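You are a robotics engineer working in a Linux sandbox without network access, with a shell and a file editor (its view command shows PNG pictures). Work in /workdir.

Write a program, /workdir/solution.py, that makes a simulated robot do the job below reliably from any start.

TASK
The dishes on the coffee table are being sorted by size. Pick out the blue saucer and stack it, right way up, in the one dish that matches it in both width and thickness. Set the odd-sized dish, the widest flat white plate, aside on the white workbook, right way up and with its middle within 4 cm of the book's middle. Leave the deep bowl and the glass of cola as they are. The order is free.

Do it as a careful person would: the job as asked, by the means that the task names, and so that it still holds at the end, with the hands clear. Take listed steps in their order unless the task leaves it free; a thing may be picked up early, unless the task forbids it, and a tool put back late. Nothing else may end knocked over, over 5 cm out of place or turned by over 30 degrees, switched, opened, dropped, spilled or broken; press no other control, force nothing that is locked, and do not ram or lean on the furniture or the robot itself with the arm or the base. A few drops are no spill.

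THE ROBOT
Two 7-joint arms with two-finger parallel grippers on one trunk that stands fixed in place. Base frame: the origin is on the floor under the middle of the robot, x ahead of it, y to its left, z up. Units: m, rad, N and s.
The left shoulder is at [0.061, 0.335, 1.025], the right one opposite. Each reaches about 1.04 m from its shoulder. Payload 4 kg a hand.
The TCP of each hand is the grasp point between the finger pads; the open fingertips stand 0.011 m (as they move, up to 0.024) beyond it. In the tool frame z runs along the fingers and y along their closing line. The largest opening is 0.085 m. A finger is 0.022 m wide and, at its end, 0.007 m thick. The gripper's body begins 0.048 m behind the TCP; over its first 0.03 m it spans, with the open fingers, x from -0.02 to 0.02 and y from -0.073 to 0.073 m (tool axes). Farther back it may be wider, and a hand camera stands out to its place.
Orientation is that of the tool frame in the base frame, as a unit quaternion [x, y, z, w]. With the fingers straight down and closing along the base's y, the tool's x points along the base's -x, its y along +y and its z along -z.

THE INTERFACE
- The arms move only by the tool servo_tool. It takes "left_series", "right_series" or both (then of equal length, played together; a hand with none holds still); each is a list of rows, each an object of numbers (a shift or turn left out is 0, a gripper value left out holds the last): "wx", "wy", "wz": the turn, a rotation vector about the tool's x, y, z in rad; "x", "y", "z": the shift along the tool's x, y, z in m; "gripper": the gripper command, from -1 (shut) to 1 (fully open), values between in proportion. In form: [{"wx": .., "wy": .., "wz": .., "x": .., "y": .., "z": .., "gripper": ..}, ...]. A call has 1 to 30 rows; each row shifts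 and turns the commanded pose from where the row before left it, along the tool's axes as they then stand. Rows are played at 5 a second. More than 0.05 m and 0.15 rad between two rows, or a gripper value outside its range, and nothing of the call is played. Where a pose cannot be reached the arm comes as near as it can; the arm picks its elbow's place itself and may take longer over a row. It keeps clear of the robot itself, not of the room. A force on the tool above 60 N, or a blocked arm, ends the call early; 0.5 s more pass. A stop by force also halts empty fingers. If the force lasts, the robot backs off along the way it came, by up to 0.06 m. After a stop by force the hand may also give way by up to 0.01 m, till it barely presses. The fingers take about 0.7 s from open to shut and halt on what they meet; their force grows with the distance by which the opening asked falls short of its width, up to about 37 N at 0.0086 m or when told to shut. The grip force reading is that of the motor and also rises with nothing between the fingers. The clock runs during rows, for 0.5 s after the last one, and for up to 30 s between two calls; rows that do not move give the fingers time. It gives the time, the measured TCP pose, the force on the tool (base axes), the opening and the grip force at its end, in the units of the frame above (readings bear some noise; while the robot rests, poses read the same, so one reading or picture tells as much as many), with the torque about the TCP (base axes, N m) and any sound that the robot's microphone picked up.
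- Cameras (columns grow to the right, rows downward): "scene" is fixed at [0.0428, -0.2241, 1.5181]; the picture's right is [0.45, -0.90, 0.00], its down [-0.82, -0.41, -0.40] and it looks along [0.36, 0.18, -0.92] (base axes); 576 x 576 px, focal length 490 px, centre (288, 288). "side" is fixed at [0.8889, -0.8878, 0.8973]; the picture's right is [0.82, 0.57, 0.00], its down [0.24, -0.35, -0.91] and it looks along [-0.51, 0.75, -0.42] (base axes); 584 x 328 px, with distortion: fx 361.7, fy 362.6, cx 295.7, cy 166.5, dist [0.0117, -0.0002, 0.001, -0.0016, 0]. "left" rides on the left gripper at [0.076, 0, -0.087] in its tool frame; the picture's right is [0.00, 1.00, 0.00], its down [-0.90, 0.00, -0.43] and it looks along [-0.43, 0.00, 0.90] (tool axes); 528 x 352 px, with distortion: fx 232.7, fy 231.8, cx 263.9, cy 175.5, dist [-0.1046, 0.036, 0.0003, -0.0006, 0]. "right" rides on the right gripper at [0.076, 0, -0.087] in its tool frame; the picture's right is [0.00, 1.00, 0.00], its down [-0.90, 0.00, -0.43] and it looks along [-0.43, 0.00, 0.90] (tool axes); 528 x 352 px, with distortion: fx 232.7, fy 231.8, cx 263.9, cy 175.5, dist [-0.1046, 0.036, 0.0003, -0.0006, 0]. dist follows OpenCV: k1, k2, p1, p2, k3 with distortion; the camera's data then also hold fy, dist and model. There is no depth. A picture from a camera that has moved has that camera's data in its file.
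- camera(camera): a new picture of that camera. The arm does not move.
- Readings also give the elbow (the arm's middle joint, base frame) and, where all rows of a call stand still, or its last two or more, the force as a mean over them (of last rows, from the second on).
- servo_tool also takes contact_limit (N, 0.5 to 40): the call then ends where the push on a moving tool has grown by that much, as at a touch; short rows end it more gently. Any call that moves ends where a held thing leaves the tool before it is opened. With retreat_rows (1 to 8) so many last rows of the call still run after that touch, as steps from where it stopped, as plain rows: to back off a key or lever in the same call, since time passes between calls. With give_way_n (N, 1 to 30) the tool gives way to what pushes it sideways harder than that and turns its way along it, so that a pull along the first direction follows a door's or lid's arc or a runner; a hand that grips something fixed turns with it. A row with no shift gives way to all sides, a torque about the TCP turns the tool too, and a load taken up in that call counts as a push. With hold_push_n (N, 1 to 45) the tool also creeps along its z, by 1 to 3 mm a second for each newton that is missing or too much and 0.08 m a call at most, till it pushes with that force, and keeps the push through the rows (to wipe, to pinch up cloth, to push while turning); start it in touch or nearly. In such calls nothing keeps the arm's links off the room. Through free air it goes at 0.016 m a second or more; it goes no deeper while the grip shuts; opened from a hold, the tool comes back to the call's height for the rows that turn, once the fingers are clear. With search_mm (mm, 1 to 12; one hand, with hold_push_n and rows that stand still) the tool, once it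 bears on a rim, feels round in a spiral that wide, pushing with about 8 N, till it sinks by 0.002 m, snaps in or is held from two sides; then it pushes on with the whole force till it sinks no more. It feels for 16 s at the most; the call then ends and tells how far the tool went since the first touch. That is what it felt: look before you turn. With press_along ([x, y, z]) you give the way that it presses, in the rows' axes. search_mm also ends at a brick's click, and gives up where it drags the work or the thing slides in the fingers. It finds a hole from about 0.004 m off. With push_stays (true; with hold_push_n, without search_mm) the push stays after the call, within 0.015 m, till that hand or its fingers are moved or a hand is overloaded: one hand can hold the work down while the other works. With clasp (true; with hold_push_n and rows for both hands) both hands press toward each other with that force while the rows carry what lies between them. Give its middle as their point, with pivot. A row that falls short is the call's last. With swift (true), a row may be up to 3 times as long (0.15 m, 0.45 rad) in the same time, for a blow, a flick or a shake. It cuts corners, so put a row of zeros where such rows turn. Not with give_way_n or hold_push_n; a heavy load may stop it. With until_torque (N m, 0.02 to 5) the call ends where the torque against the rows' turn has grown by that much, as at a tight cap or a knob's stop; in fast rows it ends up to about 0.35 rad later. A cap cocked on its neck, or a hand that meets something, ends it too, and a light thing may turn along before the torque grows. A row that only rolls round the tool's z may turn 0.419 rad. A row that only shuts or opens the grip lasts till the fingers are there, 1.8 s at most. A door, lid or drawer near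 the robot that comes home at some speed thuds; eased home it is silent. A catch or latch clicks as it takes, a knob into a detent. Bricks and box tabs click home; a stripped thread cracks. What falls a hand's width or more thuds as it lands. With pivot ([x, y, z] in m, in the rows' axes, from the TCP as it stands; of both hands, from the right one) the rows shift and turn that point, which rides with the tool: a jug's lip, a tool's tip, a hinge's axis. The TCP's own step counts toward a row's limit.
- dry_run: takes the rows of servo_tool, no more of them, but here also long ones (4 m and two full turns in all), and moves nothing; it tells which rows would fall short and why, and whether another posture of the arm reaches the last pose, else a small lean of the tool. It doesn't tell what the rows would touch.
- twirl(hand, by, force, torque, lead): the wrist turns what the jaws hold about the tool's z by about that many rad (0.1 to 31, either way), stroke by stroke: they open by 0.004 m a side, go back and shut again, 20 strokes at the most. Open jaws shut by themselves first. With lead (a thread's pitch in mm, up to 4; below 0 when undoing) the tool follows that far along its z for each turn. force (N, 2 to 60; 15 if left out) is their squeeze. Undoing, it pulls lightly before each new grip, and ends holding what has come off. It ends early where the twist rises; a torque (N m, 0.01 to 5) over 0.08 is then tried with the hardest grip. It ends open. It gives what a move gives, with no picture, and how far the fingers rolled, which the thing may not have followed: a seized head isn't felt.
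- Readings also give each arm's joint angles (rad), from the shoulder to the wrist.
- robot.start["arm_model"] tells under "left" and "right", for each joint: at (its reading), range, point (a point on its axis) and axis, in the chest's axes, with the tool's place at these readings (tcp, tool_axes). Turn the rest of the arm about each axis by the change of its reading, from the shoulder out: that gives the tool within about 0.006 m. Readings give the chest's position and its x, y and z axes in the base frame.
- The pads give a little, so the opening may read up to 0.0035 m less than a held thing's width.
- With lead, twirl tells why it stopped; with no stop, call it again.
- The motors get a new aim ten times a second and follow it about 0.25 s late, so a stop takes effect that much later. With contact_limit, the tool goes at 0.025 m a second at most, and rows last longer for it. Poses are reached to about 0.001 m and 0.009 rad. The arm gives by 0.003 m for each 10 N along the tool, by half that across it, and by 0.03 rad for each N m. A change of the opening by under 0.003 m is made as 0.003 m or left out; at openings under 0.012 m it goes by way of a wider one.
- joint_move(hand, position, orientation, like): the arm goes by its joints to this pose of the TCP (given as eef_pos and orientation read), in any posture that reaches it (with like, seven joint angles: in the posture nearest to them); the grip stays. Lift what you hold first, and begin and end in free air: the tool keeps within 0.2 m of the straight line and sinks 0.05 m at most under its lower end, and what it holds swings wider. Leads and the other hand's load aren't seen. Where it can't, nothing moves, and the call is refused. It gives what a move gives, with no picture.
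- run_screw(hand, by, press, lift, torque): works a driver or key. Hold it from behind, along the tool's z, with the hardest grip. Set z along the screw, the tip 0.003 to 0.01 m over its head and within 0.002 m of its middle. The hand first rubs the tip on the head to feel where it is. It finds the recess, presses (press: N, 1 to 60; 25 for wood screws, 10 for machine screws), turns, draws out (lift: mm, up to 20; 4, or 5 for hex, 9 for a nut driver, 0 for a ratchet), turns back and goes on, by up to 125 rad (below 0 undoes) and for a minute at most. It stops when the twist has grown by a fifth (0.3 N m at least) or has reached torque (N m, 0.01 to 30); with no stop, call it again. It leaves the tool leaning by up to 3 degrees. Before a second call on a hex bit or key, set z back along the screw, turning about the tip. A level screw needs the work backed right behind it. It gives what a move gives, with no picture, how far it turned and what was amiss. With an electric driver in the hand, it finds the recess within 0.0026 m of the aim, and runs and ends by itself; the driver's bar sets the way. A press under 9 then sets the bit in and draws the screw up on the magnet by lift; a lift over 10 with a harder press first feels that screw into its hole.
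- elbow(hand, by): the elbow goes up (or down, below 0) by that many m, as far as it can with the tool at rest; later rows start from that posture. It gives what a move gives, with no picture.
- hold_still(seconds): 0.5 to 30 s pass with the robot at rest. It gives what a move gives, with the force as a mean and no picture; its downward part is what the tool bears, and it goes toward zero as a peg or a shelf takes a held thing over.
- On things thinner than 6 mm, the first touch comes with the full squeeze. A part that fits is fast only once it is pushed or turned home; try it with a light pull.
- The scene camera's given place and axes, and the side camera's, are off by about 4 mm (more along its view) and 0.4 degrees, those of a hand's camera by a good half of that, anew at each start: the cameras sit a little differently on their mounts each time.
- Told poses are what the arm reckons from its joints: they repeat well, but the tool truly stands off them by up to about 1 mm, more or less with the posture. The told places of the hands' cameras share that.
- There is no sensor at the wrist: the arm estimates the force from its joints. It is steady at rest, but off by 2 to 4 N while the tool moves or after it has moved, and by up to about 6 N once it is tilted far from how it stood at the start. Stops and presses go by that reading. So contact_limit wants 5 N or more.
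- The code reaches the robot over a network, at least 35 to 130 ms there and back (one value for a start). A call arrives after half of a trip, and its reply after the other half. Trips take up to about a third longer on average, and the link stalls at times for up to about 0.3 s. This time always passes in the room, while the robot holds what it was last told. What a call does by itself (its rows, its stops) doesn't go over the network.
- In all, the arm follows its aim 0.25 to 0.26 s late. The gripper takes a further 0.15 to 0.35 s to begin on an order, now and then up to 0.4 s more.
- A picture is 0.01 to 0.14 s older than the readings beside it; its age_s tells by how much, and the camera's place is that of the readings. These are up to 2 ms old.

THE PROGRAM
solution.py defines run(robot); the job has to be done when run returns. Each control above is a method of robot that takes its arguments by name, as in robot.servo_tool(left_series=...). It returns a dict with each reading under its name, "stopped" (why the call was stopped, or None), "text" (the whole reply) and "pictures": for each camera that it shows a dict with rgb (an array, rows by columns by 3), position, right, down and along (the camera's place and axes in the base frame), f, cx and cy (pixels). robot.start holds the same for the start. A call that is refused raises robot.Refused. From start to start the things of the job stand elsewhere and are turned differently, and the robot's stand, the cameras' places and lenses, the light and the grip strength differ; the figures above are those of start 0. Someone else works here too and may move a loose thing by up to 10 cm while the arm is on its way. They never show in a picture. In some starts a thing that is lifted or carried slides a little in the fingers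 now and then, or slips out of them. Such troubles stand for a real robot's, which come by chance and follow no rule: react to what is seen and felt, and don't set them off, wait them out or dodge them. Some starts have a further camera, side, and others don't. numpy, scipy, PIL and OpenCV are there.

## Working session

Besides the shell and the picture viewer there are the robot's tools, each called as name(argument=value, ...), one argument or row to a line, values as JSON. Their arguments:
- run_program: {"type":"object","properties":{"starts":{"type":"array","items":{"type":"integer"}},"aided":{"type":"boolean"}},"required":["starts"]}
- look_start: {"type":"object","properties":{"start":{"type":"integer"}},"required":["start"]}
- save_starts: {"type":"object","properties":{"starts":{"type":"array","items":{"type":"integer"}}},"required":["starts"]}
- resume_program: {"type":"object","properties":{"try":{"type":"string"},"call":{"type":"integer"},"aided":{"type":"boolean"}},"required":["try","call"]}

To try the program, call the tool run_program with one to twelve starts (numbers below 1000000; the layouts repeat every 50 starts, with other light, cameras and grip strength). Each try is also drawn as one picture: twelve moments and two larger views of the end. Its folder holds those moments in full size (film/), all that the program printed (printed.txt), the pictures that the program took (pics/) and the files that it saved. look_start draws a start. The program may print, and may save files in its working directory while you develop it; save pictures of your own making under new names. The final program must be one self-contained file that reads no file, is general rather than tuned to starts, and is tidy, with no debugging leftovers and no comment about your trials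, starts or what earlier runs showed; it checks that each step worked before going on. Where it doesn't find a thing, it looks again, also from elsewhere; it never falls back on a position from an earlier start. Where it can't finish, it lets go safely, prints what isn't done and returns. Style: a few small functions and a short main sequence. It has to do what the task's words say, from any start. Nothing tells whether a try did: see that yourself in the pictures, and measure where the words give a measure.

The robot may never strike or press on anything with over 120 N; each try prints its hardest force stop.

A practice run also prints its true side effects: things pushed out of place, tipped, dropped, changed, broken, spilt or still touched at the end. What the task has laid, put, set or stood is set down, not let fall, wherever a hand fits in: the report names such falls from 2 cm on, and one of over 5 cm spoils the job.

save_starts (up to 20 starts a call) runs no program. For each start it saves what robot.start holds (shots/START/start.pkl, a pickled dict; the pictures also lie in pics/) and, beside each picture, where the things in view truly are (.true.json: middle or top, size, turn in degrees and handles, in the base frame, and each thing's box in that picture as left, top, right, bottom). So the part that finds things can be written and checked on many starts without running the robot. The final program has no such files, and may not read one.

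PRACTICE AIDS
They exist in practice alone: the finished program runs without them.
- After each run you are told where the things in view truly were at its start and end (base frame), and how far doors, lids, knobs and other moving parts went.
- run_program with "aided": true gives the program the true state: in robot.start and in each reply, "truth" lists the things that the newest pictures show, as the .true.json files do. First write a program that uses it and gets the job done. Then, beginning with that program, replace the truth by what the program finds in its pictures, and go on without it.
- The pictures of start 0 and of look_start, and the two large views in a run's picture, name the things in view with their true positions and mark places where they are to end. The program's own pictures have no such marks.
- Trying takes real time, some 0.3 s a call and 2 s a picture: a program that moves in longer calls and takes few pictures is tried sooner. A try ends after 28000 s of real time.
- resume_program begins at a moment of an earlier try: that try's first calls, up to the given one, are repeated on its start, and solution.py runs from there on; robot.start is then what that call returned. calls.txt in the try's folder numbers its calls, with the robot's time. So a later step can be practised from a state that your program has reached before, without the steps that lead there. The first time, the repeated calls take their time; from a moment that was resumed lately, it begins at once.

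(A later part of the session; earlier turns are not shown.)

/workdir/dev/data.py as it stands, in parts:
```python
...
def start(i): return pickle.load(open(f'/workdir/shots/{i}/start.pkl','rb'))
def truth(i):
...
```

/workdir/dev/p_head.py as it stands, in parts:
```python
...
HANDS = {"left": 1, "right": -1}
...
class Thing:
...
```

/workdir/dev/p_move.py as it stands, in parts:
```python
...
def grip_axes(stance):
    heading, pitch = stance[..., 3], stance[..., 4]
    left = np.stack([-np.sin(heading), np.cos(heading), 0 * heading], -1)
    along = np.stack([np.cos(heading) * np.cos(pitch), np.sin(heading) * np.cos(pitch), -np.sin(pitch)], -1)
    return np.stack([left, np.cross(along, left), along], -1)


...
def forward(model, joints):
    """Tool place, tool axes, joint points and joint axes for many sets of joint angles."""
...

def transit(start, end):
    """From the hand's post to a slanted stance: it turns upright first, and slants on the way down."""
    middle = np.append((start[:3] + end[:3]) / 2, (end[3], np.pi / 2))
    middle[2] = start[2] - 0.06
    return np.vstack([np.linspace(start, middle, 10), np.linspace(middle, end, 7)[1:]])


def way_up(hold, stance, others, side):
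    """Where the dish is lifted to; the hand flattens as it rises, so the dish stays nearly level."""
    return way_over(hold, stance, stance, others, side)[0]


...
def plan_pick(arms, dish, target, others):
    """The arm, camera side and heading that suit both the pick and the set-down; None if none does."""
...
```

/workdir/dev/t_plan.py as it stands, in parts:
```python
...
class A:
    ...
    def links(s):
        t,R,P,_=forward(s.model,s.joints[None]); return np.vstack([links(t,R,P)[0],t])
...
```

```bash
cd /workdir; cat dev/t_plan.py; cat dev/lib0.py; cat dev/e5.py; cat dev/data.py; cat dev/kin.py; cat dev/rect.py; cat dev/mont.py
```

```text
import sys,time
from data import *
exec(open('p_head.py').read()+open('p_move.py').read().replace("    return best[1]\n","    return best\n").replace("options[costs.argmin()][1][0, 3])","options[costs.argmin()][1][0, 3],ways[costs.argmin()],costs.min()-options[costs.argmin()][0])"))
import kin
class A:
    def __init__(s,st,hand,p):
        m=st['arm_model'][hand]; s.hand=hand
        s.model={k:np.array(v) for k,v in m.items()}; s.model['chest']=np.array(st['chest position']); s.model['axis']/=np.linalg.norm(s.model['axis'],axis=1)[:,None]
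        s.p=np.array(p); s.joints=kin.follow(m,np.array(m['at']),s.p,np.diag([-1.,1,-1]))
    def stance(s,side,h): return np.r_[s.p,h,np.pi/2]
    def links(s):
        t,R,P,_=forward(s.model,s.joints[None]); return np.vstack([links(t,R,P)[0],t])
rng=np.random.default_rng(int(sys.argv[1])); J=float(sys.argv[2])
for i in range(30):
    T=truth(i); st=start(i)
    j=lambda:np.r_[rng.uniform(-J,J,2),0]
    c=lambda n,dz:np.array(T[n]['centre'])+[0,0,dz]
    d=j()*.6
    th=dict(blue=Thing('blue saucer',c('blue',.01)+d),plate=Thing('plate',c('plate',.01)+d),white=Thing('white saucer',c('white',.01)+j()*[1,.3,0]),bowl=Thing('bowl',c('bowl',.034)),book=Thing('workbook',c('book',.007)+j()*[1,.3,0],yaw=np.radians(T['book']['yaw'])))
    p=th['plate'].centre
    arms=[A(st,h,[np.clip(p[0],.42,.6),s*.33+.6*p[1],.85]) for h,s in HANDS.items()]
    out=f"{i} {p[:2].round(2)} w{th['white'].centre[:2].round(2)} b{th['book'].centre[:2].round(2)}"
    for a,b in (('blue','white'),('plate','book')):
        t=time.time(); cost,pl=plan_pick(arms,th[a],th[b],[v for k,v in th.items() if k!=a])
        out+=f" | {cost:5.1f} "+(f"st {pl[4]:4.1f} {pl[0].hand:5} {pl[1]:2} {np.degrees(pl[2]):4.0f}>{np.degrees(pl[3][-1,3]):4.0f} h{pl[3][25,2]-.45:.3f}" if pl else 'NONE')+f" {time.time()-t:.1f}s"
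        th['blue']=Thing('blue saucer',th['white'].centre+[0,0,.006])
    print(out)
import numpy as np, cv2, time
from scipy.spatial.transform import Rotation as Rot

def pose(r, hand):
    return np.array(r[hand + "_eef_pos"]), Rot.from_quat(r[hand + "_orientation"]).as_matrix()

def rows_between(p0, R0, p1, R1, step=0.04, turn=0.13, grip=None):
    w = Rot.from_matrix(R0.T @ R1).as_rotvec()
    n = int(max(1, np.ceil(np.linalg.norm(p1 - p0) / step), np.ceil(np.linalg.norm(w) / turn)))
    rows = []
    for i in range(n):
        R = R0 @ Rot.from_rotvec(w * i / n).as_matrix()
        d = R.T @ (p1 - p0) / n
        row = dict(zip(("x", "y", "z", "wx", "wy", "wz"), map(float, (*d, *(w / n)))))
        if grip is not None: row["gripper"] = grip
        rows.append(row)
    return rows

class Bot:
    def __init__(s, robot):
        s.robot = robot; s.r = robot.start
    def show(s, hand, tag=""):
        r = s.r; p, R = pose(r, hand)
        print(tag, hand, "t", r["time"], "p", p.round(4), "z", R[:, 2].round(3), "F", r[hand + "_ft_force"], "T", r[hand + "_torque"], "gap", r[hand + "_finger_gap"], "gf", r[hand + "_gripper_force"], "q", r[hand + "_joint angles"], r["stopped"])
    def play(s, hand, rows, **kw):
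        for i in range(0, len(rows), 30):
            s.r = s.robot.servo_tool(**{hand + "_series": rows[i:i + 30]}, **kw)
            if s.r["stopped"]: break
        return s.r
    def go(s, hand, p, R=None, step=0.04, turn=0.13, grip=None, tag="", **kw):
        p0, R0 = pose(s.r, hand)
        R = R0 if R is None else R
        s.play(hand, rows_between(p0, R0, np.array(p, float), R, step, turn, grip), **kw)
        p1, R1 = pose(s.r, hand)
        s.show(hand, tag + " err %.4f %.3f" % (np.linalg.norm(p1 - p), Rot.from_matrix(R1.T @ R).magnitude()))
    def grip(s, hand, g, n=1):
        s.play(hand, [{"gripper": g}] * n); s.show(hand, "grip")
    def cam(s, c):
        return s.robot.camera(camera=c)["pictures"][c]

def tool(az, pitch, roll=0.0):
    """z points along azimuth az, pitch below the horizontal (deg); roll 0: camera underneath."""
    a, t = np.radians([az, pitch])
    z = np.array([np.cos(a) * np.cos(t), np.sin(a) * np.cos(t), -np.sin(t)])
    y = np.array([-np.sin(a), np.cos(a), 0])
    return np.column_stack([np.cross(y, z), y, z]) @ Rot.from_euler("z", roll, degrees=True).as_matrix()

def things(b):
    for t in b.r.get("truth", []):
        if "centre" in t and t["name"] in ("saucer", "side plate"):
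            print("      ", t["name"], t["centre"], "tilt", t["tilt"], t["foot_top_z"], t["yaw"])

def gcmd(gap):
    return gap / 0.0425 - 1

def frame(az, th, side):
    R = tool(az, th, 90 * side)
    z = R[:, 2]; u = np.array([np.cos(np.radians(az)), np.sin(np.radians(az)), 0])
    up = np.cross(np.cross(z, [0, 0, 1]), z); up /= np.linalg.norm(up)
    return R, z, u, up
Z = np.array([0, 0, 1.0])
def get(b, name, k=0):
    return [t for t in b.r["truth"] if t["name"] == name and "centre" in t][k]
def run(robot):
    b = Bot(robot)
    c = np.array([0.636, -0.08, 0.45]); w = np.array([0.756, -0.32, 0.464])
    gap = 0.018
    R, z, u, up = frame(-45, 42, -1)
    at = lambda r, h: c - u * r / 1000 + Z * h / 1000 - 0.024 * z + up * gap / 2
    b.go("left", at(135, 100), R, grip=gcmd(gap)); b.cam("scene")
    b.go("left", at(112, 20), R)
    for r, h in ((105, 6), (92, 5.5), (87, 5.5), (83, 5.5), (80, 5.5)):
        b.go("left", at(r, h), R, step=0.003, tag=str((r, h))); things(b)
    b.cam("left")
    b.grip("left", -1); things(b)
    b.go("left", at(80, 40), R, step=0.005); things(b)
    b.go("left", at(80, 120), R, step=0.01); things(b)
    b.cam("left"); things(b)
    t = get(b, "side plate"); p, Rm = pose(b.r, "left")
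    off = Rm.T @ (np.array(t["centre"]) - p); print("off", off)
    b.r = robot.hold_still(seconds=10); b.show("left"); things(b)
    R2, z2, u2, up2 = frame(-50, 32, -1)
    b.go("left", w + Z * 0.07 - R2 @ off, R2, step=0.02, turn=0.08); things(b); b.cam("left")
    p = w + Z * 0.03 - R2 @ off
    tipz = lambda p, g: (p + 0.024 * z2 - up2 * g / 2)[2] - 0.464
    print("tip", tipz(p, 0.014))
    b.go("left", p, R2, step=0.005); things(b)
    p = p + Z * (0.0085 - tipz(p, 0.014))
    b.go("left", p, R2, step=0.003); things(b); b.cam("left")
    b.grip("left", gcmd(0.014)); things(b); b.cam("left")
    b.go("left", p - u2 * 0.012, R2, step=0.003); things(b)
    b.go("left", p - u2 * 0.035, R2, step=0.003); things(b); b.cam("left")
    b.go("left", p - u2 * 0.05 + Z * 0.08, R2); things(b)
import pickle,json,glob,numpy as np
def start(i): return pickle.load(open(f'/workdir/shots/{i}/start.pkl','rb'))
def truth(i):
    out={}
    for f in glob.glob(f'/workdir/shots/{i}/pics/*.true.json'):
        for t in json.load(open(f))['things']:
            if 'centre' in t:
                n=t['name']
                if n=='saucer': n='blue' if t['centre'][2]>0.463 else 'white'
                out[{'side plate':'plate','workbook':'book','cereal bowl':'bowl','coffee table':'table'}.get(n,n)]=t
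    return out
from data import *; from lib0 import *
def fk(m,q):
    R=np.eye(3); t=np.array([0,0,1.0248]); P=[];A=[]
    for p,a,d in zip(np.array(m['point']),np.array(m['axis']),q-np.array(m['at'])):
        a=a/np.linalg.norm(a); P.append(R@p+t); A.append(R@a)
        Q=Rot.from_rotvec(a*d).as_matrix(); t=t+R@(p-Q@p); R=R@Q
    return R@m['tcp']+t,R@np.array(m['tool_axes']).T,np.array(P),np.array(A)
def ik(m,q,p,R,n=20):
    lo,hi=np.array(m['range']).T
    for _ in range(n):
        p0,R0,P,A=fk(m,q); e=np.r_[p-p0,Rot.from_matrix(R@R0.T).as_rotvec()]
        if np.abs(e).max()<1e-4: break
        J=np.vstack([np.cross(A,p0-P).T,A.T])
        q=np.clip(q+J.T@np.linalg.solve(J@J.T+1e-4*np.eye(6),e),lo,hi)
    return q
def follow(m,q,p,R):
    p0,R0,_,_=fk(m,q); w=Rot.from_matrix(R0.T@R).as_rotvec()
    for s in np.linspace(0,1,20)[1:]: q=ik(m,q,p0+s*(p-p0),R0@Rot.from_rotvec(w*s).as_matrix())
    return q
if __name__=='__main__':
    s=start(23); m=s['arm_model']['left']; q=np.array(m['at']); print(q)
    for p in ([0.6363,0.0355,0.618],[0.6368,0.0278,0.5133],[0.6353,-0.0021,0.4908],[0.6362,-0.0041,0.5578]):
        q=follow(m,q,np.array(p),tool(-90,40,-90)); print(q.round(3),fk(m,q)[2][3].round(3))
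    m=s['arm_model']['right']; q=np.array(m['at']); print(q)
    for p,R in (([0.5,-.15,.7],tool(20,60)),([0.5239,-0.1215,0.5996],tool(20,25)),([0.5046,-0.1275,0.4956],tool(20,25))):
        q=follow(m,q,np.array(p),R); print(q.round(3),fk(m,q)[2][3].round(3))
import cv2,json,numpy as np,sys
def load(f):
    c=json.load(open(f[:-4]+'.json')); c['rgb']=cv2.imread(f)[:,:,::-1]; return c
def proj(c,P):
    R=np.array([c['right'],c['down'],c['along']]); q=(P-np.array(c['position']))@R.T
    x,y=q[...,0]/q[...,2],q[...,1]/q[...,2]
    k1,k2,p1,p2,k3=c.get('dist',[0]*5); r=x*x+y*y; s=1+k1*r+k2*r*r+k3*r**3
    return np.stack([c['f']*(x*s+2*p1*x*y+p2*(r+2*x*x))+c['cx'],c.get('fy',c['f'])*(y*s+p1*(r+2*y*y)+2*p2*x*y)+c['cy']],-1)
def rect(c,o,a,b,ra,rb,s=8):
    A,B=np.meshgrid(np.arange(ra[0],ra[1],1/s),np.arange(rb[1],rb[0],-1/s))
    P=np.array(o)+A[...,None]*1e-3*np.array(a)+B[...,None]*1e-3*np.array(b)
    uv=proj(c,P).astype('float32')
    im=cv2.remap(np.ascontiguousarray(c['rgb'][:,:,::-1]),uv[...,0],uv[...,1],cv2.INTER_CUBIC)
    im=(255*(im/255.)**0.55).astype('uint8'); g=im.copy()
    for x in range(ra[0]//10*10,ra[1],10):
        X=int((x-ra[0])*s); cv2.line(g,(X,0),(X,9999),(0,0,255),1); cv2.putText(im,str(x),(X,12),0,.4,(0,255,255)); cv2.putText(g,str(x),(X,12),0,.4,(0,255,255))
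    for y in range(rb[0]//10*10,rb[1],10):
        Y=int((rb[1]-y)*s); cv2.line(g,(0,Y),(9999,Y),(0,0,255),1); cv2.putText(im,str(y),(0,Y),0,.4,(0,255,255)); cv2.putText(g,str(y),(0,Y),0,.4,(0,255,255))
    return cv2.addWeighted(im,.65,g,.35,0)
if __name__=='__main__':
    c=load('runs/004_start23/pics/007_right.png')
    z=np.array([0,-.768,-.641]); up=np.array([0,-.641,.768])
    a=rect(c,[0.6368-0.009,0.0278,0.5133],z,up,(-100,40),(-75,30),10)
    c=load('runs/003_start23/pics/015_right.png')
    d=np.array([.636,-.08,0])-np.array(c['position']); d[2]=0; d/=np.linalg.norm(d); t=np.array([d[1],-d[0],0])
    b=rect(c,np.array([.636,-.08,.45])-d*0.03,t,[0,0,1],(-20,120),(-5,35),10)
    cv2.imwrite('/tmp/a.png',np.vstack([a,b]))
import sys,cv2,glob,numpy as np
# mont.py glob cols scale [flip] [x0 y0 x1 y1]
fs=sorted(glob.glob(sys.argv[1])); cols=int(sys.argv[2]); sc=float(sys.argv[3]); flip=len(sys.argv)>4 and sys.argv[4]=='1'
ims=[]
for f in fs:
    im=cv2.imread(f)
    if flip: im=im[::-1,::-1]
    if len(sys.argv)>5:
        x0,y0,x1,y1=map(int,sys.argv[5:9]); im=im[y0:y1,x0:x1]
    im=(255*(im/255.)**0.65).astype('uint8')
    im=cv2.resize(im,None,fx=sc,fy=sc,interpolation=cv2.INTER_CUBIC)
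    cv2.putText(im,f.split('/')[-1][:-4],(5,18),0,.6,(0,255,255),1)
    ims.append(im)
h=max(i.shape[0] for i in ims); w=max(i.shape[1] for i in ims)
ims=[cv2.copyMakeBorder(i,0,h-i.shape[0],0,w-i.shape[1],0) for i in ims]
while len(ims)%cols: ims.append(ims[0]*0)
cv2.imwrite('/tmp/a.png',np.vstack([np.hstack(ims[k:k+cols]) for k in range(0,len(ims),cols)]))
```

View /workdir/start0/pics/000_scene.png

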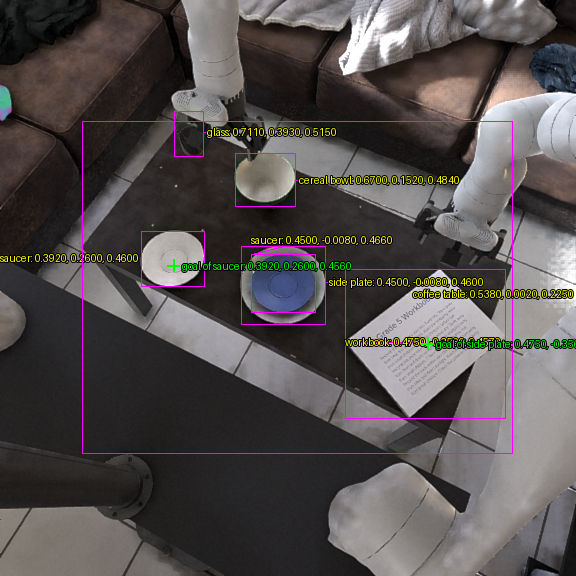

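View /workdir/start0/pics/000_side.png

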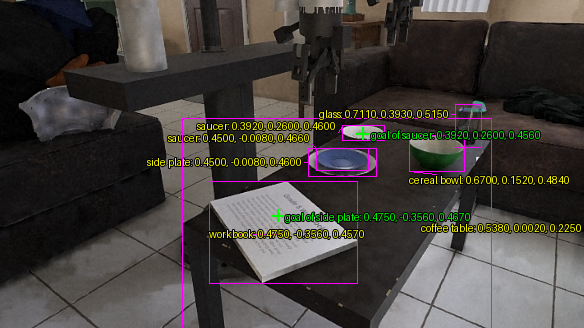

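```bash
cd /workdir/dev; python t_plan.py 0 0; python -c "
from data import *
s=start(0)
for h in ('left','right'):
  m=s['arm_model'][h]
  for k in m: print(h,k,np.array(m[k]).round(3).tolist())
for i in range(30):
  s=start(i); print(i,s['left_eef_pos'],s['right_eef_pos'],s['chest position'], list(s['pictures']))
"
```

```text
0 [ 0.45 -0.01] w[0.39 0.26] b[ 0.48 -0.36] |  11.2 st  1.0 right  1   75>  90 h0.091 1.7s |  19.2 st 10.1 left  -1  -60> -60 h0.082 1.5s
1 [0.56 0.02] w[0.52 0.24] b[ 0.73 -0.34] |   9.9 st  0.0 right  1   60>  60 h0.091 1.7s |  10.1 st  0.0 right  1   60>   0 h0.082 1.5s
2 [0.5  0.09] w[0.58 0.49] b[ 0.58 -0.26] |  15.6 st  0.0 left  -1  -90> -15 h0.091 1.6s |   9.0 st  0.1 left  -1  -90> -90 h0.082 1.4s
3 [ 0.38 -0.03] w[0.35 0.31] b[ 0.54 -0.37] |  20.0 st 10.2 right  1   75>  75 h0.090 1.6s |  20.8 st 11.6 left  -1  -75> -60 h0.082 1.4s
4 [0.5 0.2] w[0.46 0.58] b[ 0.66 -0.13] |  15.2 st  0.0 left  -1 -300>-270 h0.090 1.5s |   9.1 st  0.0 left  -1  -90> -75 h0.082 1.3s
5 [ 0.56 -0.03] w[0.59 0.36] b[ 0.66 -0.33] |  13.8 st  3.8 right  1   45>  45 h0.091 1.5s |  10.8 st  1.7 left  -1  -45> -45 h0.082 1.4s
6 [0.55 0.13] w[0.52 0.51] b[ 0.67 -0.2 ] |  14.6 st  0.3 left  -1 -300>-285 h0.090 1.6s |   9.1 st  0.0 left  -1  -90> -75 h0.082 1.4s
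7 [ 0.49 -0.03] w[0.49 0.31] b[ 0.63 -0.36] |  16.5 st  6.1 left   1   45>  60 h0.091 1.5s |  12.9 st  3.6 left  -1  -60> -45 h0.082 1.4s
8 [ 0.55 -0.09] w[0.56 0.33] b[ 0.58 -0.42] |  14.5 st  4.5 right  1   45>  45 h0.090 1.7s |  13.6 st  4.5 right -1  -60> -60 h0.082 1.5s
9 [ 0.56 -0.08] w[0.57 0.14] b[ 0.58 -0.38] |  13.3 st  3.2 right  1   45>  45 h0.091 1.6s |   9.2 st  0.1 left  -1  -45> -45 h0.082 1.4s
10 [0.45 0.21] w[0.4  0.43] b[ 0.54 -0.14] |  13.0 st  2.9 right  1   60>  75 h0.090 1.6s |  12.4 st  0.0 left  -1  -90> -90 h0.082 1.5s
11 [ 0.56 -0.08] w[0.6  0.28] b[ 0.66 -0.36] |  12.4 st  2.3 right  1   45>  45 h0.090 1.6s |   9.2 st  0.0 left  -1  -45> -45 h0.082 1.4s
12 [0.45 0.  ] w[0.42 0.39] b[ 0.51 -0.26] |  22.9 st 12.6 left   1   45>  60 h0.091 1.6s |  10.5 st  1.5 left  -1  -75> -75 h0.082 1.4s
13 [ 0.53 -0.03] w[0.54 0.24] b[ 0.62 -0.38] |  10.0 st  0.0 right  1   60>  60 h0.091 1.5s |  11.1 st  1.9 right -1  -45> -45 h0.082 1.4s
14 [0.5  0.14] w[0.5  0.35] b[ 0.64 -0.19] |  11.8 st  1.5 right  1   45>  60 h0.091 1.6s |  14.3 st  4.0 left  -1  -60> -60 h0.082 1.4s
15 [ 0.57 -0.03] w[0.57 0.25] b[ 0.61 -0.32] |  12.5 st  2.4 right  1   45>  45 h0.091 1.5s |  12.0 st  2.8 left  -1  -45> -45 h0.082 1.3s
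16 [0.45 0.04] w[0.46 0.4 ] b[ 0.51 -0.3 ] |  16.2 st  6.3 right  1   60>  60 h0.091 1.4s |  19.2 st 10.1 left  -1  -60> -60 h0.082 1.3s
17 [0.32 0.02] w[0.42 0.42] b[ 0.34 -0.25] |  15.8 st  5.8 right  1   90>  75 h0.091 1.5s |  32.7 st 23.8 left  -1  -90> -90 h0.082 1.4s
18 [ 0.5  -0.14] w[0.44 0.25] b[ 0.61 -0.46] |   9.7 st  0.0 right  1   90>  90 h0.091 1.6s |  13.4 st  0.9 right  1  300> 300 h0.082 1.4s
19 [ 0.34 -0.03] w[0.3  0.36] b[ 0.39 -0.37] |  30.3 st 20.5 right  1   75>  75 h0.090 1.6s |  13.7 st  4.6 left  -1  -90> -75 h0.082 1.5s
20 [ 0.5  -0.09] w[0.45 0.27] b[ 0.55 -0.38] |  18.0 st  7.6 right  1   45>  60 h0.091 1.6s |  13.6 st  4.5 right -1  -60> -60 h0.082 1.4s
21 [ 0.39 -0.03] w[0.42 0.37] b[ 0.55 -0.32] |  16.7 st  6.9 right  1   75>  75 h0.091 1.7s |  17.5 st  8.5 left  -1  -75> -75 h0.082 1.6s
22 [0.5  0.21] w[0.49 0.59] b[ 0.6  -0.12] |  15.1 st  0.0 left  -1 -300>-270 h0.090 1.6s |   8.9 st  0.0 left  -1  -90> -90 h0.082 1.4s
23 [ 0.64 -0.08] w[0.62 0.22] b[ 0.76 -0.32] |  12.7 st  1.4 left  -1  -45>  30 h0.091 1.6s |  14.0 st  4.2 right  1   30>  -0 h0.082 1.5s
24 [ 0.5  -0.08] w[0.58 0.24] b[ 0.61 -0.42] |   9.7 st  0.0 right  1   90>  90 h0.091 1.6s |  16.4 st  3.9 right  1  300> 300 h0.082 1.4s
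25 [ 0.37 -0.03] w[0.4  0.18] b[ 0.46 -0.38] |  29.2 st  9.6 right -1 -255>-270 h0.091 1.5s |  25.0 st 12.8 left  -1  -75> -75 h0.082 1.3s
26 [ 0.5  -0.28] w[0.44 0.01] b[ 0.65 -0.61] |  10.1 st  0.3 right  1   90>  90 h0.091 1.5s |  13.1 st  2.7 right  1   90>   0 h0.082 1.3s
27 [ 0.47 -0.03] w[0.47 0.26] b[ 0.61 -0.34] |  20.6 st 10.4 left   1   45>  60 h0.090 1.5s |  14.7 st  5.7 left  -1  -60> -60 h0.082 1.5s
28 [ 0.55 -0.08] w[0.64 0.27] b[ 0.67 -0.35] |  20.1 st  2.7 left  -1  -45>  45 h0.147 1.6s |   9.3 st  0.0 left  -1  -60> -45 h0.082 1.4s
29 [ 0.33 -0.03] w[0.35 0.3 ] b[ 0.35 -0.32] |  33.3 st 23.6 right  1   90>  90 h0.091 1.7s |  31.8 st 23.0 left  -1  -90> -90 h0.082 1.5s
left at [0.117, 0.803, -0.449, 1.616, 0.439, 0.825, 2.394]
left range [[-3.054, 3.054], [-2.199, 2.199], [-3.054, 3.054], [0.035, 2.531], [-3.054, 3.054], [-2.042, 2.042], [-3.054, 3.054]]
left point [[0.06, 0.33, -0.128], [0.061, 0.335, 0.0], [0.212, 0.324, 0.146], [0.359, 0.301, 0.294], [0.469, 0.191, 0.155], [0.526, 0.138, 0.083], [0.526, 0.138, -0.085]]
left axis [[0.0, 0.0, -1.0], [0.117, 0.993, 0.0], [0.714, -0.084, 0.695], [0.405, 0.86, -0.312], [0.538, -0.5, -0.679], [0.681, 0.732, 0.0], [-0.0, 0.001, -1.0]]Traceback (most recent call last):
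  File "<string>", line 6, in <module>
    for k in m: print(h,k,np.array(m[k]).round(3).tolist())
                          ~~~~~~~~~~~~~~~~~~~~^^^
numpy._core._exceptions._UFuncOutputCastingError: Cannot cast ufunc 'multiply' output from dtype('float64') to dtype('bool') with casting rule 'same_kind'
```

```bash
cd /workdir/dev; cat > t_plan2.py <<'E'
import sys,time
src=open('t_plan.py').read().split('rng=')[0]
exec(src)
def detail(arm,other,way,side):
    model=arm.model; low,high=model['range'].T; joints=arm.joints[None].copy(); out=[]
    for k,stance in enumerate(way):
        stance=stance[None]; aim=grip_axes(stance)*[side,side,1]
        for _ in range(2):
            tcp, tool, points, axes = forward(model, joints)
            miss = np.hstack([stance[:, :3] - tcp, Rotation.from_matrix(aim @ np.swapaxes(tool, 1, 2)).as_rotvec()])
            gain = np.concatenate([np.cross(axes, tcp[:, None] - points), axes], 2)
            step = np.linalg.solve(np.swapaxes(gain, 1, 2) @ gain + 1e-4 * np.eye(6), miss[..., None])
            joints = np.clip(joints + (gain @ step)[..., 0], low, high)
        body = links(tcp, tool, points)
        beam = np.linalg.norm(np.maximum(np.abs(body - [0.03, 0, 0.71]) - [0.12, 0.46, 0.035], 0), axis=2).min()
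        trunk = np.linalg.norm(np.maximum(np.abs(body[:, 2:] - [0.03, 0, 0.55]) - [0.08, 0.38, 0.55], 0), axis=2).min()
        oth = np.linalg.norm(body[:, :, None] - other.links(), axis=3).min() - 0.08
        m=np.minimum(joints - low, high - joints)[0]
        out.append((beam,trunk,oth,*m))
    out=np.array(out); 
    return "beam %.3f@%d trunk %.3f@%d other %.3f@%d"%(out[:,0].min(),out[:,0].argmin(),out[:,1].min(),out[:,1].argmin(),out[:,2].min(),out[:,2].argmin())+" q%d %.2f@%d"%(out[:,3:].min(0).argmin()+1,out[:,3:].min(),out[:,3:].min(1).argmin())
for i in (0,3,7,12,16,17,19,20,21,25,27,29):
    T=truth(i); st=start(i)
    c=lambda n,dz:np.array(T[n]['centre'])+[0,0,dz]
    th=dict(blue=Thing('blue saucer',c('blue',.01)),plate=Thing('plate',c('plate',.01)),white=Thing('white saucer',c('white',.01)),bowl=Thing('bowl',c('bowl',.034)),book=Thing('workbook',c('book',.007),yaw=np.radians(T['book']['yaw'])))
    p=th['plate'].centre
    arms=[A(st,h,[np.clip(p[0],.42,.6),s*.33+.6*p[1],.85]) for h,s in HANDS.items()]
    for a,b in (('blue','white'),('plate','book')):
        cost,pl=plan_pick(arms,th[a],th[b],[v for k,v in th.items() if k!=a])
        print(i,a,p[:2],f"{cost:5.1f} st {pl[4]:4.1f} {pl[0].hand:5} {pl[1]:2} {np.degrees(pl[2]):4.0f}>{np.degrees(pl[3][-1,3]):4.0f}",detail(pl[0],[x for x in arms if x is not pl[0]][0],pl[3],pl[1]))
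        th['blue']=Thing('blue saucer',th['white'].centre+[0,0,.006])
E
python t_plan2.py; python -c "
from data import *
s=start(0)
for h in ('left','right'):
  m=s['arm_model'][h]
  for k in m: print(h,k,m[k])
for i in range(30):
  s=start(i); print(i,s['left_eef_pos'],s['right_eef_pos'],s['chest position'], list(s['pictures']))
"
```

```text
0 blue [ 0.45  -0.008]  11.2 st  1.0 right  1   75>  90 beam 0.161@15 trunk 0.201@15 other 0.232@34 q4 0.32@13
0 plate [ 0.45  -0.008]  19.2 st 10.1 left  -1  -60> -60 beam 0.091@15 trunk 0.131@15 other 0.196@34 q4 0.12@13
3 blue [ 0.377 -0.03 ]  20.0 st 10.2 right  1   75>  75 beam 0.069@34 trunk 0.095@36 other 0.211@34 q4 0.12@12
3 plate [ 0.377 -0.03 ]  20.8 st 11.6 left  -1  -75> -60 beam 0.080@15 trunk 0.120@15 other 0.181@34 q4 0.12@13
7 blue [ 0.49 -0.03]  16.5 st  6.1 left   1   45>  60 beam 0.089@18 trunk 0.115@18 other 0.176@16 q7 0.34@9
7 plate [ 0.49 -0.03]  12.9 st  3.6 left  -1  -60> -45 beam 0.132@15 trunk 0.172@15 other 0.159@34 q4 0.24@13
12 blue [0.45  0.003]  22.9 st 12.6 left   1   45>  60 beam 0.057@18 trunk 0.090@18 other 0.182@16 q7 0.40@0
12 plate [0.45  0.003]  10.5 st  1.5 left  -1  -75> -75 beam 0.154@15 trunk 0.194@15 other 0.250@34 q2 0.30@35
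16 blue [0.45  0.038]  16.2 st  6.3 right  1   60>  60 beam 0.104@15 trunk 0.142@36 other 0.166@34 q4 0.17@13
16 plate [0.45  0.038]  19.2 st 10.1 left  -1  -60> -60 beam 0.091@15 trunk 0.131@15 other 0.207@34 q4 0.10@13
17 blue [0.323 0.02 ]  15.8 st  5.8 right  1   90>  75 beam 0.098@15 trunk 0.124@17 other 0.155@34 q4 0.18@12
17 plate [0.323 0.02 ]  32.7 st 23.8 left  -1  -90> -90 beam 0.098@15 trunk 0.123@17 other 0.260@34 q4 0.17@12
19 blue [ 0.338 -0.03 ]  30.3 st 20.5 right  1   75>  75 beam 0.018@34 trunk 0.045@36 other 0.215@34 q4 0.02@13
19 plate [ 0.338 -0.03 ]  13.7 st  4.6 left  -1  -90> -75 beam 0.101@34 trunk 0.127@36 other 0.207@34 q4 0.21@12
20 blue [ 0.5   -0.089]  18.0 st  7.6 right  1   45>  60 beam 0.105@36 trunk 0.136@36 other 0.210@34 q4 0.12@13
20 plate [ 0.5   -0.089]  13.6 st  4.5 right -1  -60> -60 beam 0.138@15 trunk 0.169@18 other 0.118@16 q7 0.21@0
21 blue [ 0.389 -0.03 ]  16.7 st  6.9 right  1   75>  75 beam 0.099@15 trunk 0.139@15 other 0.160@34 q4 0.15@12
21 plate [ 0.389 -0.03 ]  17.5 st  8.5 left  -1  -75> -75 beam 0.092@15 trunk 0.132@15 other 0.234@34 q4 0.14@13
25 blue [ 0.372 -0.03 ]  29.2 st  9.6 right -1 -255>-270 beam 0.236@35 trunk 0.240@0 other 0.271@34 q2 0.06@35
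25 plate [ 0.372 -0.03 ]  25.0 st 12.8 left  -1  -75> -75 beam 0.075@15 trunk 0.115@15 other 0.191@34 q4 0.11@13
27 blue [ 0.468 -0.03 ]  20.6 st 10.4 left   1   45>  60 beam 0.068@18 trunk 0.092@18 other 0.176@16 q7 0.31@9
27 plate [ 0.468 -0.03 ]  14.7 st  5.7 left  -1  -60> -60 beam 0.109@15 trunk 0.149@15 other 0.194@34 q4 0.18@13
29 blue [ 0.327 -0.03 ]  33.3 st 23.6 right  1   90>  90 beam 0.102@17 trunk 0.128@17 other 0.206@34 q4 0.18@12
29 plate [ 0.327 -0.03 ]  31.8 st 23.0 left  -1  -90> -90 beam 0.102@15 trunk 0.128@17 other 0.237@34 q4 0.19@12
left at [0.11729, 0.80285, -0.4489, 1.61617, 0.4393, 0.82519, 2.39354]
left range [[-3.05433, 3.05433], [-2.19911, 2.19911], [-3.05433, 3.05433], [0.03491, 2.53073], [-3.05433, 3.05433], [-2.04204, 2.04204], [-3.05433, 3.05433]]
left point [[0.06, 0.33, -0.1284], [0.0606, 0.3353, 0.0], [0.2117, 0.324, 0.1462], [0.3594, 0.3008, 0.2943], [0.4689, 0.1911, 0.1548], [0.5257, 0.138, 0.0829], [0.5256, 0.138, -0.0846]]
left axis [[0.0, 0.0, -1.0], [0.117, 0.9931, 0.0], [0.7144, -0.0841, 0.6947], [0.4048, 0.8595, -0.3122], [0.5378, -0.4999, -0.6789], [0.6809, 0.7323, 0.0002], [-0.0003, 0.0006, -1.0]]
left slides [False, False, False, False, False, False, False]
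left tcp [0.5255, 0.1381, -0.2266]
left tool_axes [[-1.0, 0.0009, 0.0003], [0.0009, 1.0, 0.0006], [-0.0003, 0.0006, -1.0]]
right at [-0.33667, 0.94684, -0.65397, 1.71932, 0.79692, 0.76219, 2.42025]
right range [[-3.05433, 3.05433], [-2.19911, 2.19911], [-3.05433, 3.05433], [0.03491, 2.53073], [-3.05433, 3.05433], [-2.04204, 2.04204], [-3.05433, 3.05433]]
right point [[0.06, -0.33, -0.1284], [0.0582, -0.3351, 0.0], [0.2173, -0.3975, 0.1229], [0.3779, -0.4484, 0.249], [0.4855, -0.3478, 0.1013], [0.5403, -0.2994, 0.0247], [0.5402, -0.2993, -0.1427]]
right axis [[0.0, 0.0, 1.0], [0.3304, 0.9438, 0.0], [-0.766, 0.2682, -0.5843], [-0.0732, 0.8665, 0.4937], [-0.5183, -0.456, 0.7235], [-0.6605, 0.7508, -0.0001], [0.0001, 0.0001, 1.0]]
right slides [False, False, False, False, False, False, False]
right tcp [0.5402, -0.2993, -0.2848]
right tool_axes [[-1.0, -0.0001, 0.0001], [-0.0001, 1.0, -0.0001], [-0.0001, -0.0001, -1.0]]
0 [0.5255, 0.1379, 0.7981] [0.5401, -0.2993, 0.74] [0.0001, -0.0, 1.0248] ['scene', 'right', 'left', 'side']
1 [0.5046, 0.2028, 0.7059] [0.5404, -0.2936, 0.742] [0.0, 0.0, 1.0247] ['scene', 'right', 'left', 'side']
2 [0.5532, 0.4503, 0.7157] [0.5394, -0.0636, 0.769] [0.0, -0.0001, 1.025] ['scene', 'right', 'left', 'side']
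3 [0.5028, 0.2063, 0.6704] [0.4961, -0.2225, 0.7528] [-0.0, 0.0002, 1.0246] ['scene', 'right', 'left', 'side']
4 [0.5643, 0.4718, 0.713] [0.4598, 0.0194, 0.7217] [0.0001, -0.0001, 1.0248] ['scene', 'right', 'left', 'side']
5 [0.5026, 0.2073, 0.7384] [0.5167, -0.1691, 0.7482] [-0.0, -0.0001, 1.0247] ['scene', 'right', 'left', 'side']
6 [0.4675, 0.3691, 0.7932] [0.5381, -0.081, 0.7167] [-0.0001, 0.0001, 1.0248] ['scene', 'right', 'left', 'side']
7 [0.4994, 0.2156, 0.7714] [0.502, -0.2076, 0.7027] [-0.0, 0.0001, 1.0248] ['scene', 'right', 'left', 'side']
8 [0.5858, 0.2118, 0.7954] [0.469, -0.2739, 0.7298] [-0.0001, 0.0001, 1.0247] ['scene', 'right', 'left', 'side']
9 [0.5348, 0.0968, 0.7959] [0.442, -0.3157, 0.7049] [-0.0001, 0.0001, 1.0249] ['scene', 'right', 'left', 'side']
10 [0.5391, 0.5135, 0.7323] [0.5422, -0.0413, 0.7177] [0.0002, -0.0001, 1.0251] ['scene', 'right', 'left', 'side']
11 [0.5201, 0.1586, 0.7884] [0.5284, -0.3167, 0.709] [0.0001, -0.0001, 1.0248] ['scene', 'right', 'left', 'side']
12 [0.4752, 0.2637, 0.7546] [0.5284, -0.1267, 0.6623] [0.0, 0.0001, 1.0249] ['scene', 'right', 'left', 'side']
13 [0.526, 0.1372, 0.7346] [0.5202, -0.2617, 0.7067] [0.0, -0.0001, 1.0247] ['scene', 'right', 'left', 'side']
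14 [0.4738, 0.266, 0.7963] [0.5366, -0.0851, 0.7004] [0.0, -0.0, 1.0249] ['scene', 'right', 'left', 'side']
15 [0.5245, 0.1427, 0.7365] [0.5003, -0.2122, 0.7652] [-0.0002, -0.0002, 1.0248] ['scene', 'right', 'left', 'side']
16 [0.4492, 0.3059, 0.7305] [0.505, -0.1998, 0.7291] [-0.0001, 0.0, 1.0247] ['scene', 'right', 'left', 'side']
17 [0.4674, 0.2775, 0.7579] [0.5267, -0.1366, 0.7432] [-0.0, 0.0001, 1.0249] ['scene', 'right', 'left', 'side']
18 [0.5783, 0.1394, 0.7354] [0.5967, -0.4422, 0.7492] [-0.0002, 0.0, 1.0247] ['scene', 'right', 'left', 'side']
19 [0.4877, 0.2398, 0.736] [0.4825, -0.2491, 0.7267] [0.0001, 0.0003, 1.0248] ['scene', 'right', 'left', 'side']
20 [0.5167, 0.1689, 0.7297] [0.4883, -0.24, 0.6842] [0.0001, 0.0002, 1.0247] ['scene', 'right', 'left', 'side']
21 [0.4814, 0.2522, 0.6713] [0.5039, -0.2035, 0.7136] [0.0001, -0.0002, 1.0248] ['scene', 'right', 'left', 'side']
22 [0.4094, 0.4043, 0.731] [0.541, -0.0511, 0.747] [-0.0, -0.0002, 1.0249] ['scene', 'right', 'left', 'side']
23 [0.5188, 0.1616, 0.6923] [0.4699, -0.2736, 0.768] [-0.0001, 0.0001, 1.0249] ['scene', 'right', 'left', 'side']
24 [0.5125, 0.1812, 0.7806] [0.5135, -0.3841, 0.7955] [-0.0, -0.0001, 1.025] ['scene', 'right', 'left', 'side']
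25 [0.5391, 0.0674, 0.6726] [0.5343, -0.3025, 0.6722] [-0.0, -0.0, 1.0249] ['scene', 'right', 'left', 'side']
26 [0.4596, -0.0207, 0.6687] [0.4964, -0.5192, 0.6982] [0.0001, -0.0001, 1.0249] ['scene', 'right', 'left', 'side']
27 [0.5179, 0.1668, 0.6682] [0.4922, -0.2303, 0.6881] [0.0, 0.0001, 1.0249] ['scene', 'right', 'left', 'side']
28 [0.5879, 0.1843, 0.7411] [0.4914, -0.2324, 0.7412] [0.0, 0.0, 1.0247] ['scene', 'right', 'left', 'side']
29 [0.5254, 0.1399, 0.7142] [0.4809, -0.2537, 0.7506] [-0.0001, 0.0, 1.025] ['scene', 'right', 'left', 'side']
```

```bash
cd /workdir/dev; python - <<'E'
s=open('p_move.py').read()
old=s[s.index("def transit(start, end):"):s.index("def way_up(")]
new='''def transit(start, end):
    """From the hand's post to a slanted stance: it turns upright first, and slants on the way down."""
    middle = np.array([max(end[0] + 0.06, 0.48), end[1], 0.69, end[3], np.pi / 2])
    return np.vstack([np.linspace(start, middle, 10), np.linspace(middle, end, 7)[1:]])


'''
s=s.replace(old,new).replace("for _ in range(2):\n            tcp","for _ in range(3):\n            tcp")
open('p_move.py','w').write(s)
E
sed -i 's/for _ in range(2):/for _ in range(3):/' t_plan2.py; python t_plan2.py
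```

```text
0 blue [ 0.45  -0.008]  10.1 st  0.0 right  1   75>  90 beam 0.165@15 trunk 0.205@15 other 0.231@34 q4 0.41@14
0 plate [ 0.45  -0.008]  10.9 st  1.6 left  -1  -75> -90 beam 0.158@15 trunk 0.198@15 other 0.200@34 q2 0.30@35
3 blue [ 0.377 -0.03 ]  15.3 st  0.9 right  1   90> 105 beam 0.155@18 trunk 0.192@18 other 0.194@34 q2 0.32@25
3 plate [ 0.377 -0.03 ]  19.1 st 10.1 left  -1  -75> -75 beam 0.085@16 trunk 0.125@16 other 0.202@34 q4 0.24@14
7 blue [ 0.49 -0.03]  12.5 st  2.6 right  1   60>  60 beam 0.141@36 trunk 0.172@36 other 0.191@34 q7 0.27@0
7 plate [ 0.49 -0.03]  10.6 st  1.5 left  -1  -60> -60 beam 0.136@15 trunk 0.176@15 other 0.180@34 q4 0.30@14
12 blue [0.45  0.003]  12.5 st  2.7 right  1   75>  75 beam 0.140@36 trunk 0.169@36 other 0.166@34 q7 0.27@0
12 plate [0.45  0.003]   9.0 st  0.0 left  -1  -75> -75 beam 0.158@16 trunk 0.198@16 other 0.248@34 q2 0.36@35
16 blue [0.45  0.038]   9.8 st  0.1 right  1   75>  75 beam 0.165@15 trunk 0.205@15 other 0.163@34 q2 0.35@35
16 plate [0.45  0.038]   9.2 st  0.0 left  -1  -75> -90 beam 0.158@16 trunk 0.198@16 other 0.223@34 q7 0.35@0
17 blue [0.323 0.02 ]  13.7 st  3.7 right  1   90>  75 beam 0.103@15 trunk 0.143@15 other 0.153@34 q2 0.26@35
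17 plate [0.323 0.02 ]  12.3 st  3.4 left  -1  -90> -90 beam 0.103@16 trunk 0.143@18 other 0.258@34 q2 0.27@35
19 blue [ 0.338 -0.03 ]  18.1 st  8.4 right  1   90>  90 beam 0.078@34 trunk 0.118@33 other 0.194@34 q2 0.22@35
19 plate [ 0.338 -0.03 ]  11.8 st  2.9 left  -1  -90> -90 beam 0.118@16 trunk 0.158@18 other 0.200@34 q2 0.26@35
20 blue [ 0.5   -0.089]  14.6 st  4.7 right  1   60>  60 beam 0.104@36 trunk 0.135@36 other 0.209@34 q7 0.21@0
20 plate [ 0.5   -0.089]   9.1 st  0.0 left  -1  -60> -60 beam 0.146@15 trunk 0.186@15 other 0.204@34 q7 0.37@0
21 blue [ 0.389 -0.03 ]  15.2 st  5.3 right  1   75>  75 beam 0.104@16 trunk 0.144@16 other 0.158@34 q4 0.27@14
21 plate [ 0.389 -0.03 ]   9.8 st  0.9 left  -1  -90> -90 beam 0.169@16 trunk 0.207@18 other 0.250@34 q2 0.32@35
25 blue [ 0.372 -0.03 ]  14.4 st  4.7 right  1   90>  90 beam 0.152@15 trunk 0.190@18 other 0.269@34 q2 0.21@35
25 plate [ 0.372 -0.03 ]  23.6 st 11.4 left  -1  -75> -75 beam 0.080@16 trunk 0.120@16 other 0.189@34 q4 0.23@14
27 blue [ 0.468 -0.03 ]  12.2 st  2.3 right  1   75>  75 beam 0.178@36 trunk 0.213@36 other 0.218@34 q2 0.28@35
27 plate [ 0.468 -0.03 ]  11.2 st  2.0 left  -1  -75> -60 beam 0.176@15 trunk 0.216@15 other 0.192@34 q2 0.29@35
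29 blue [ 0.327 -0.03 ]  12.6 st  2.8 right  1   90>  90 beam 0.107@16 trunk 0.147@18 other 0.203@34 q2 0.27@35
29 plate [ 0.327 -0.03 ]  12.6 st  3.8 left  -1  -90> -90 beam 0.107@16 trunk 0.147@16 other 0.234@34 q2 0.24@35
```

```bash
cd /workdir/dev; cat > p_arm.py <<'E'


# ---------------------------------------------------------------- the robot

FREE, LADEN, FINE = 0.04, 0.018, 0.004      # longest step of a row
GUARD = 12                                  # N of unexpected push that ends a move near the things


class Trouble(Exception):
    """A step did not work out."""


class Arm:
    def __init__(self, cell, hand):
        self.cell, self.hand, self.side, self.heading = cell, hand, 1, np.pi / 2
        self.model = {key: np.array(value, float) for key, value in cell.reading["arm_model"][hand].items()}
        self.model["axis"] /= np.linalg.norm(self.model["axis"], axis=1, keepdims=True)
        self.model["chest"] = np.array(cell.reading["chest position"])

    def read(self, name):
        return np.array(self.cell.reading[f"{self.hand}_{name}"])

    @property
    def joints(self):
        return self.read("joint angles")

    @property
    def tool(self):
        return Rotation.from_quat(self.read("orientation")).as_matrix()

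    @property
    def now(self):
        return self.stance(self.side, self.heading)

    @property
    def holding(self):
        return 0.0012 < self.read("finger_gap") < 0.012

    def stance(self, side, near):
        left, along = side * self.tool[:, 0], self.tool[:, 2]
        heading = near + wrapped(np.arctan2(-left[0], left[1]) - near)
        pitch = np.arctan2(-along[2], along[:2] @ [np.cos(heading), np.sin(heading)])
        return np.append(self.read("eef_pos"), (heading, pitch))

    def links(self):
        tcp, tool, points, _ = forward(self.model, self.joints[None])
        return np.vstack([links(tcp, tool, points)[0], tcp])

    def play(self, rows, **options):
        self.cell.reading = self.cell.robot.servo_tool(**{f"{self.hand}_series": rows}, **options)
        return not self.cell.reading["stopped"]

    def grip(self, gap):
        self.play([{"gripper": gap / 0.0425 - 1}])

    def attempt(self, way, step, **options):
        """Moves through the stances; tells whether it got to the last one."""
        stances = []
        for start, end in zip([self.now, *way], way):
            length = max(np.linalg.norm((end - start)[:3]), np.linalg.norm((end - start)[3:]) / 3.3)
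            stances += list(np.linspace(start, end, int(length / step) + 2)[1:])
        for first in range(0, len(stances), 30):
            place, tool, rows = self.read("eef_pos"), self.tool, []
            for stance in stances[first:first + 30]:
                aim = grip_axes(stance) * [self.side, self.side, 1]
                row = np.append((stance[:3] - place) @ tool, Rotation.from_matrix(tool.T @ aim).as_rotvec())
                rows.append(dict(zip(("x", "y", "z", "wx", "wy", "wz"), row.tolist())))
                place, tool = stance[:3], aim
            ...
E
echo
```

```text
(no output)
```

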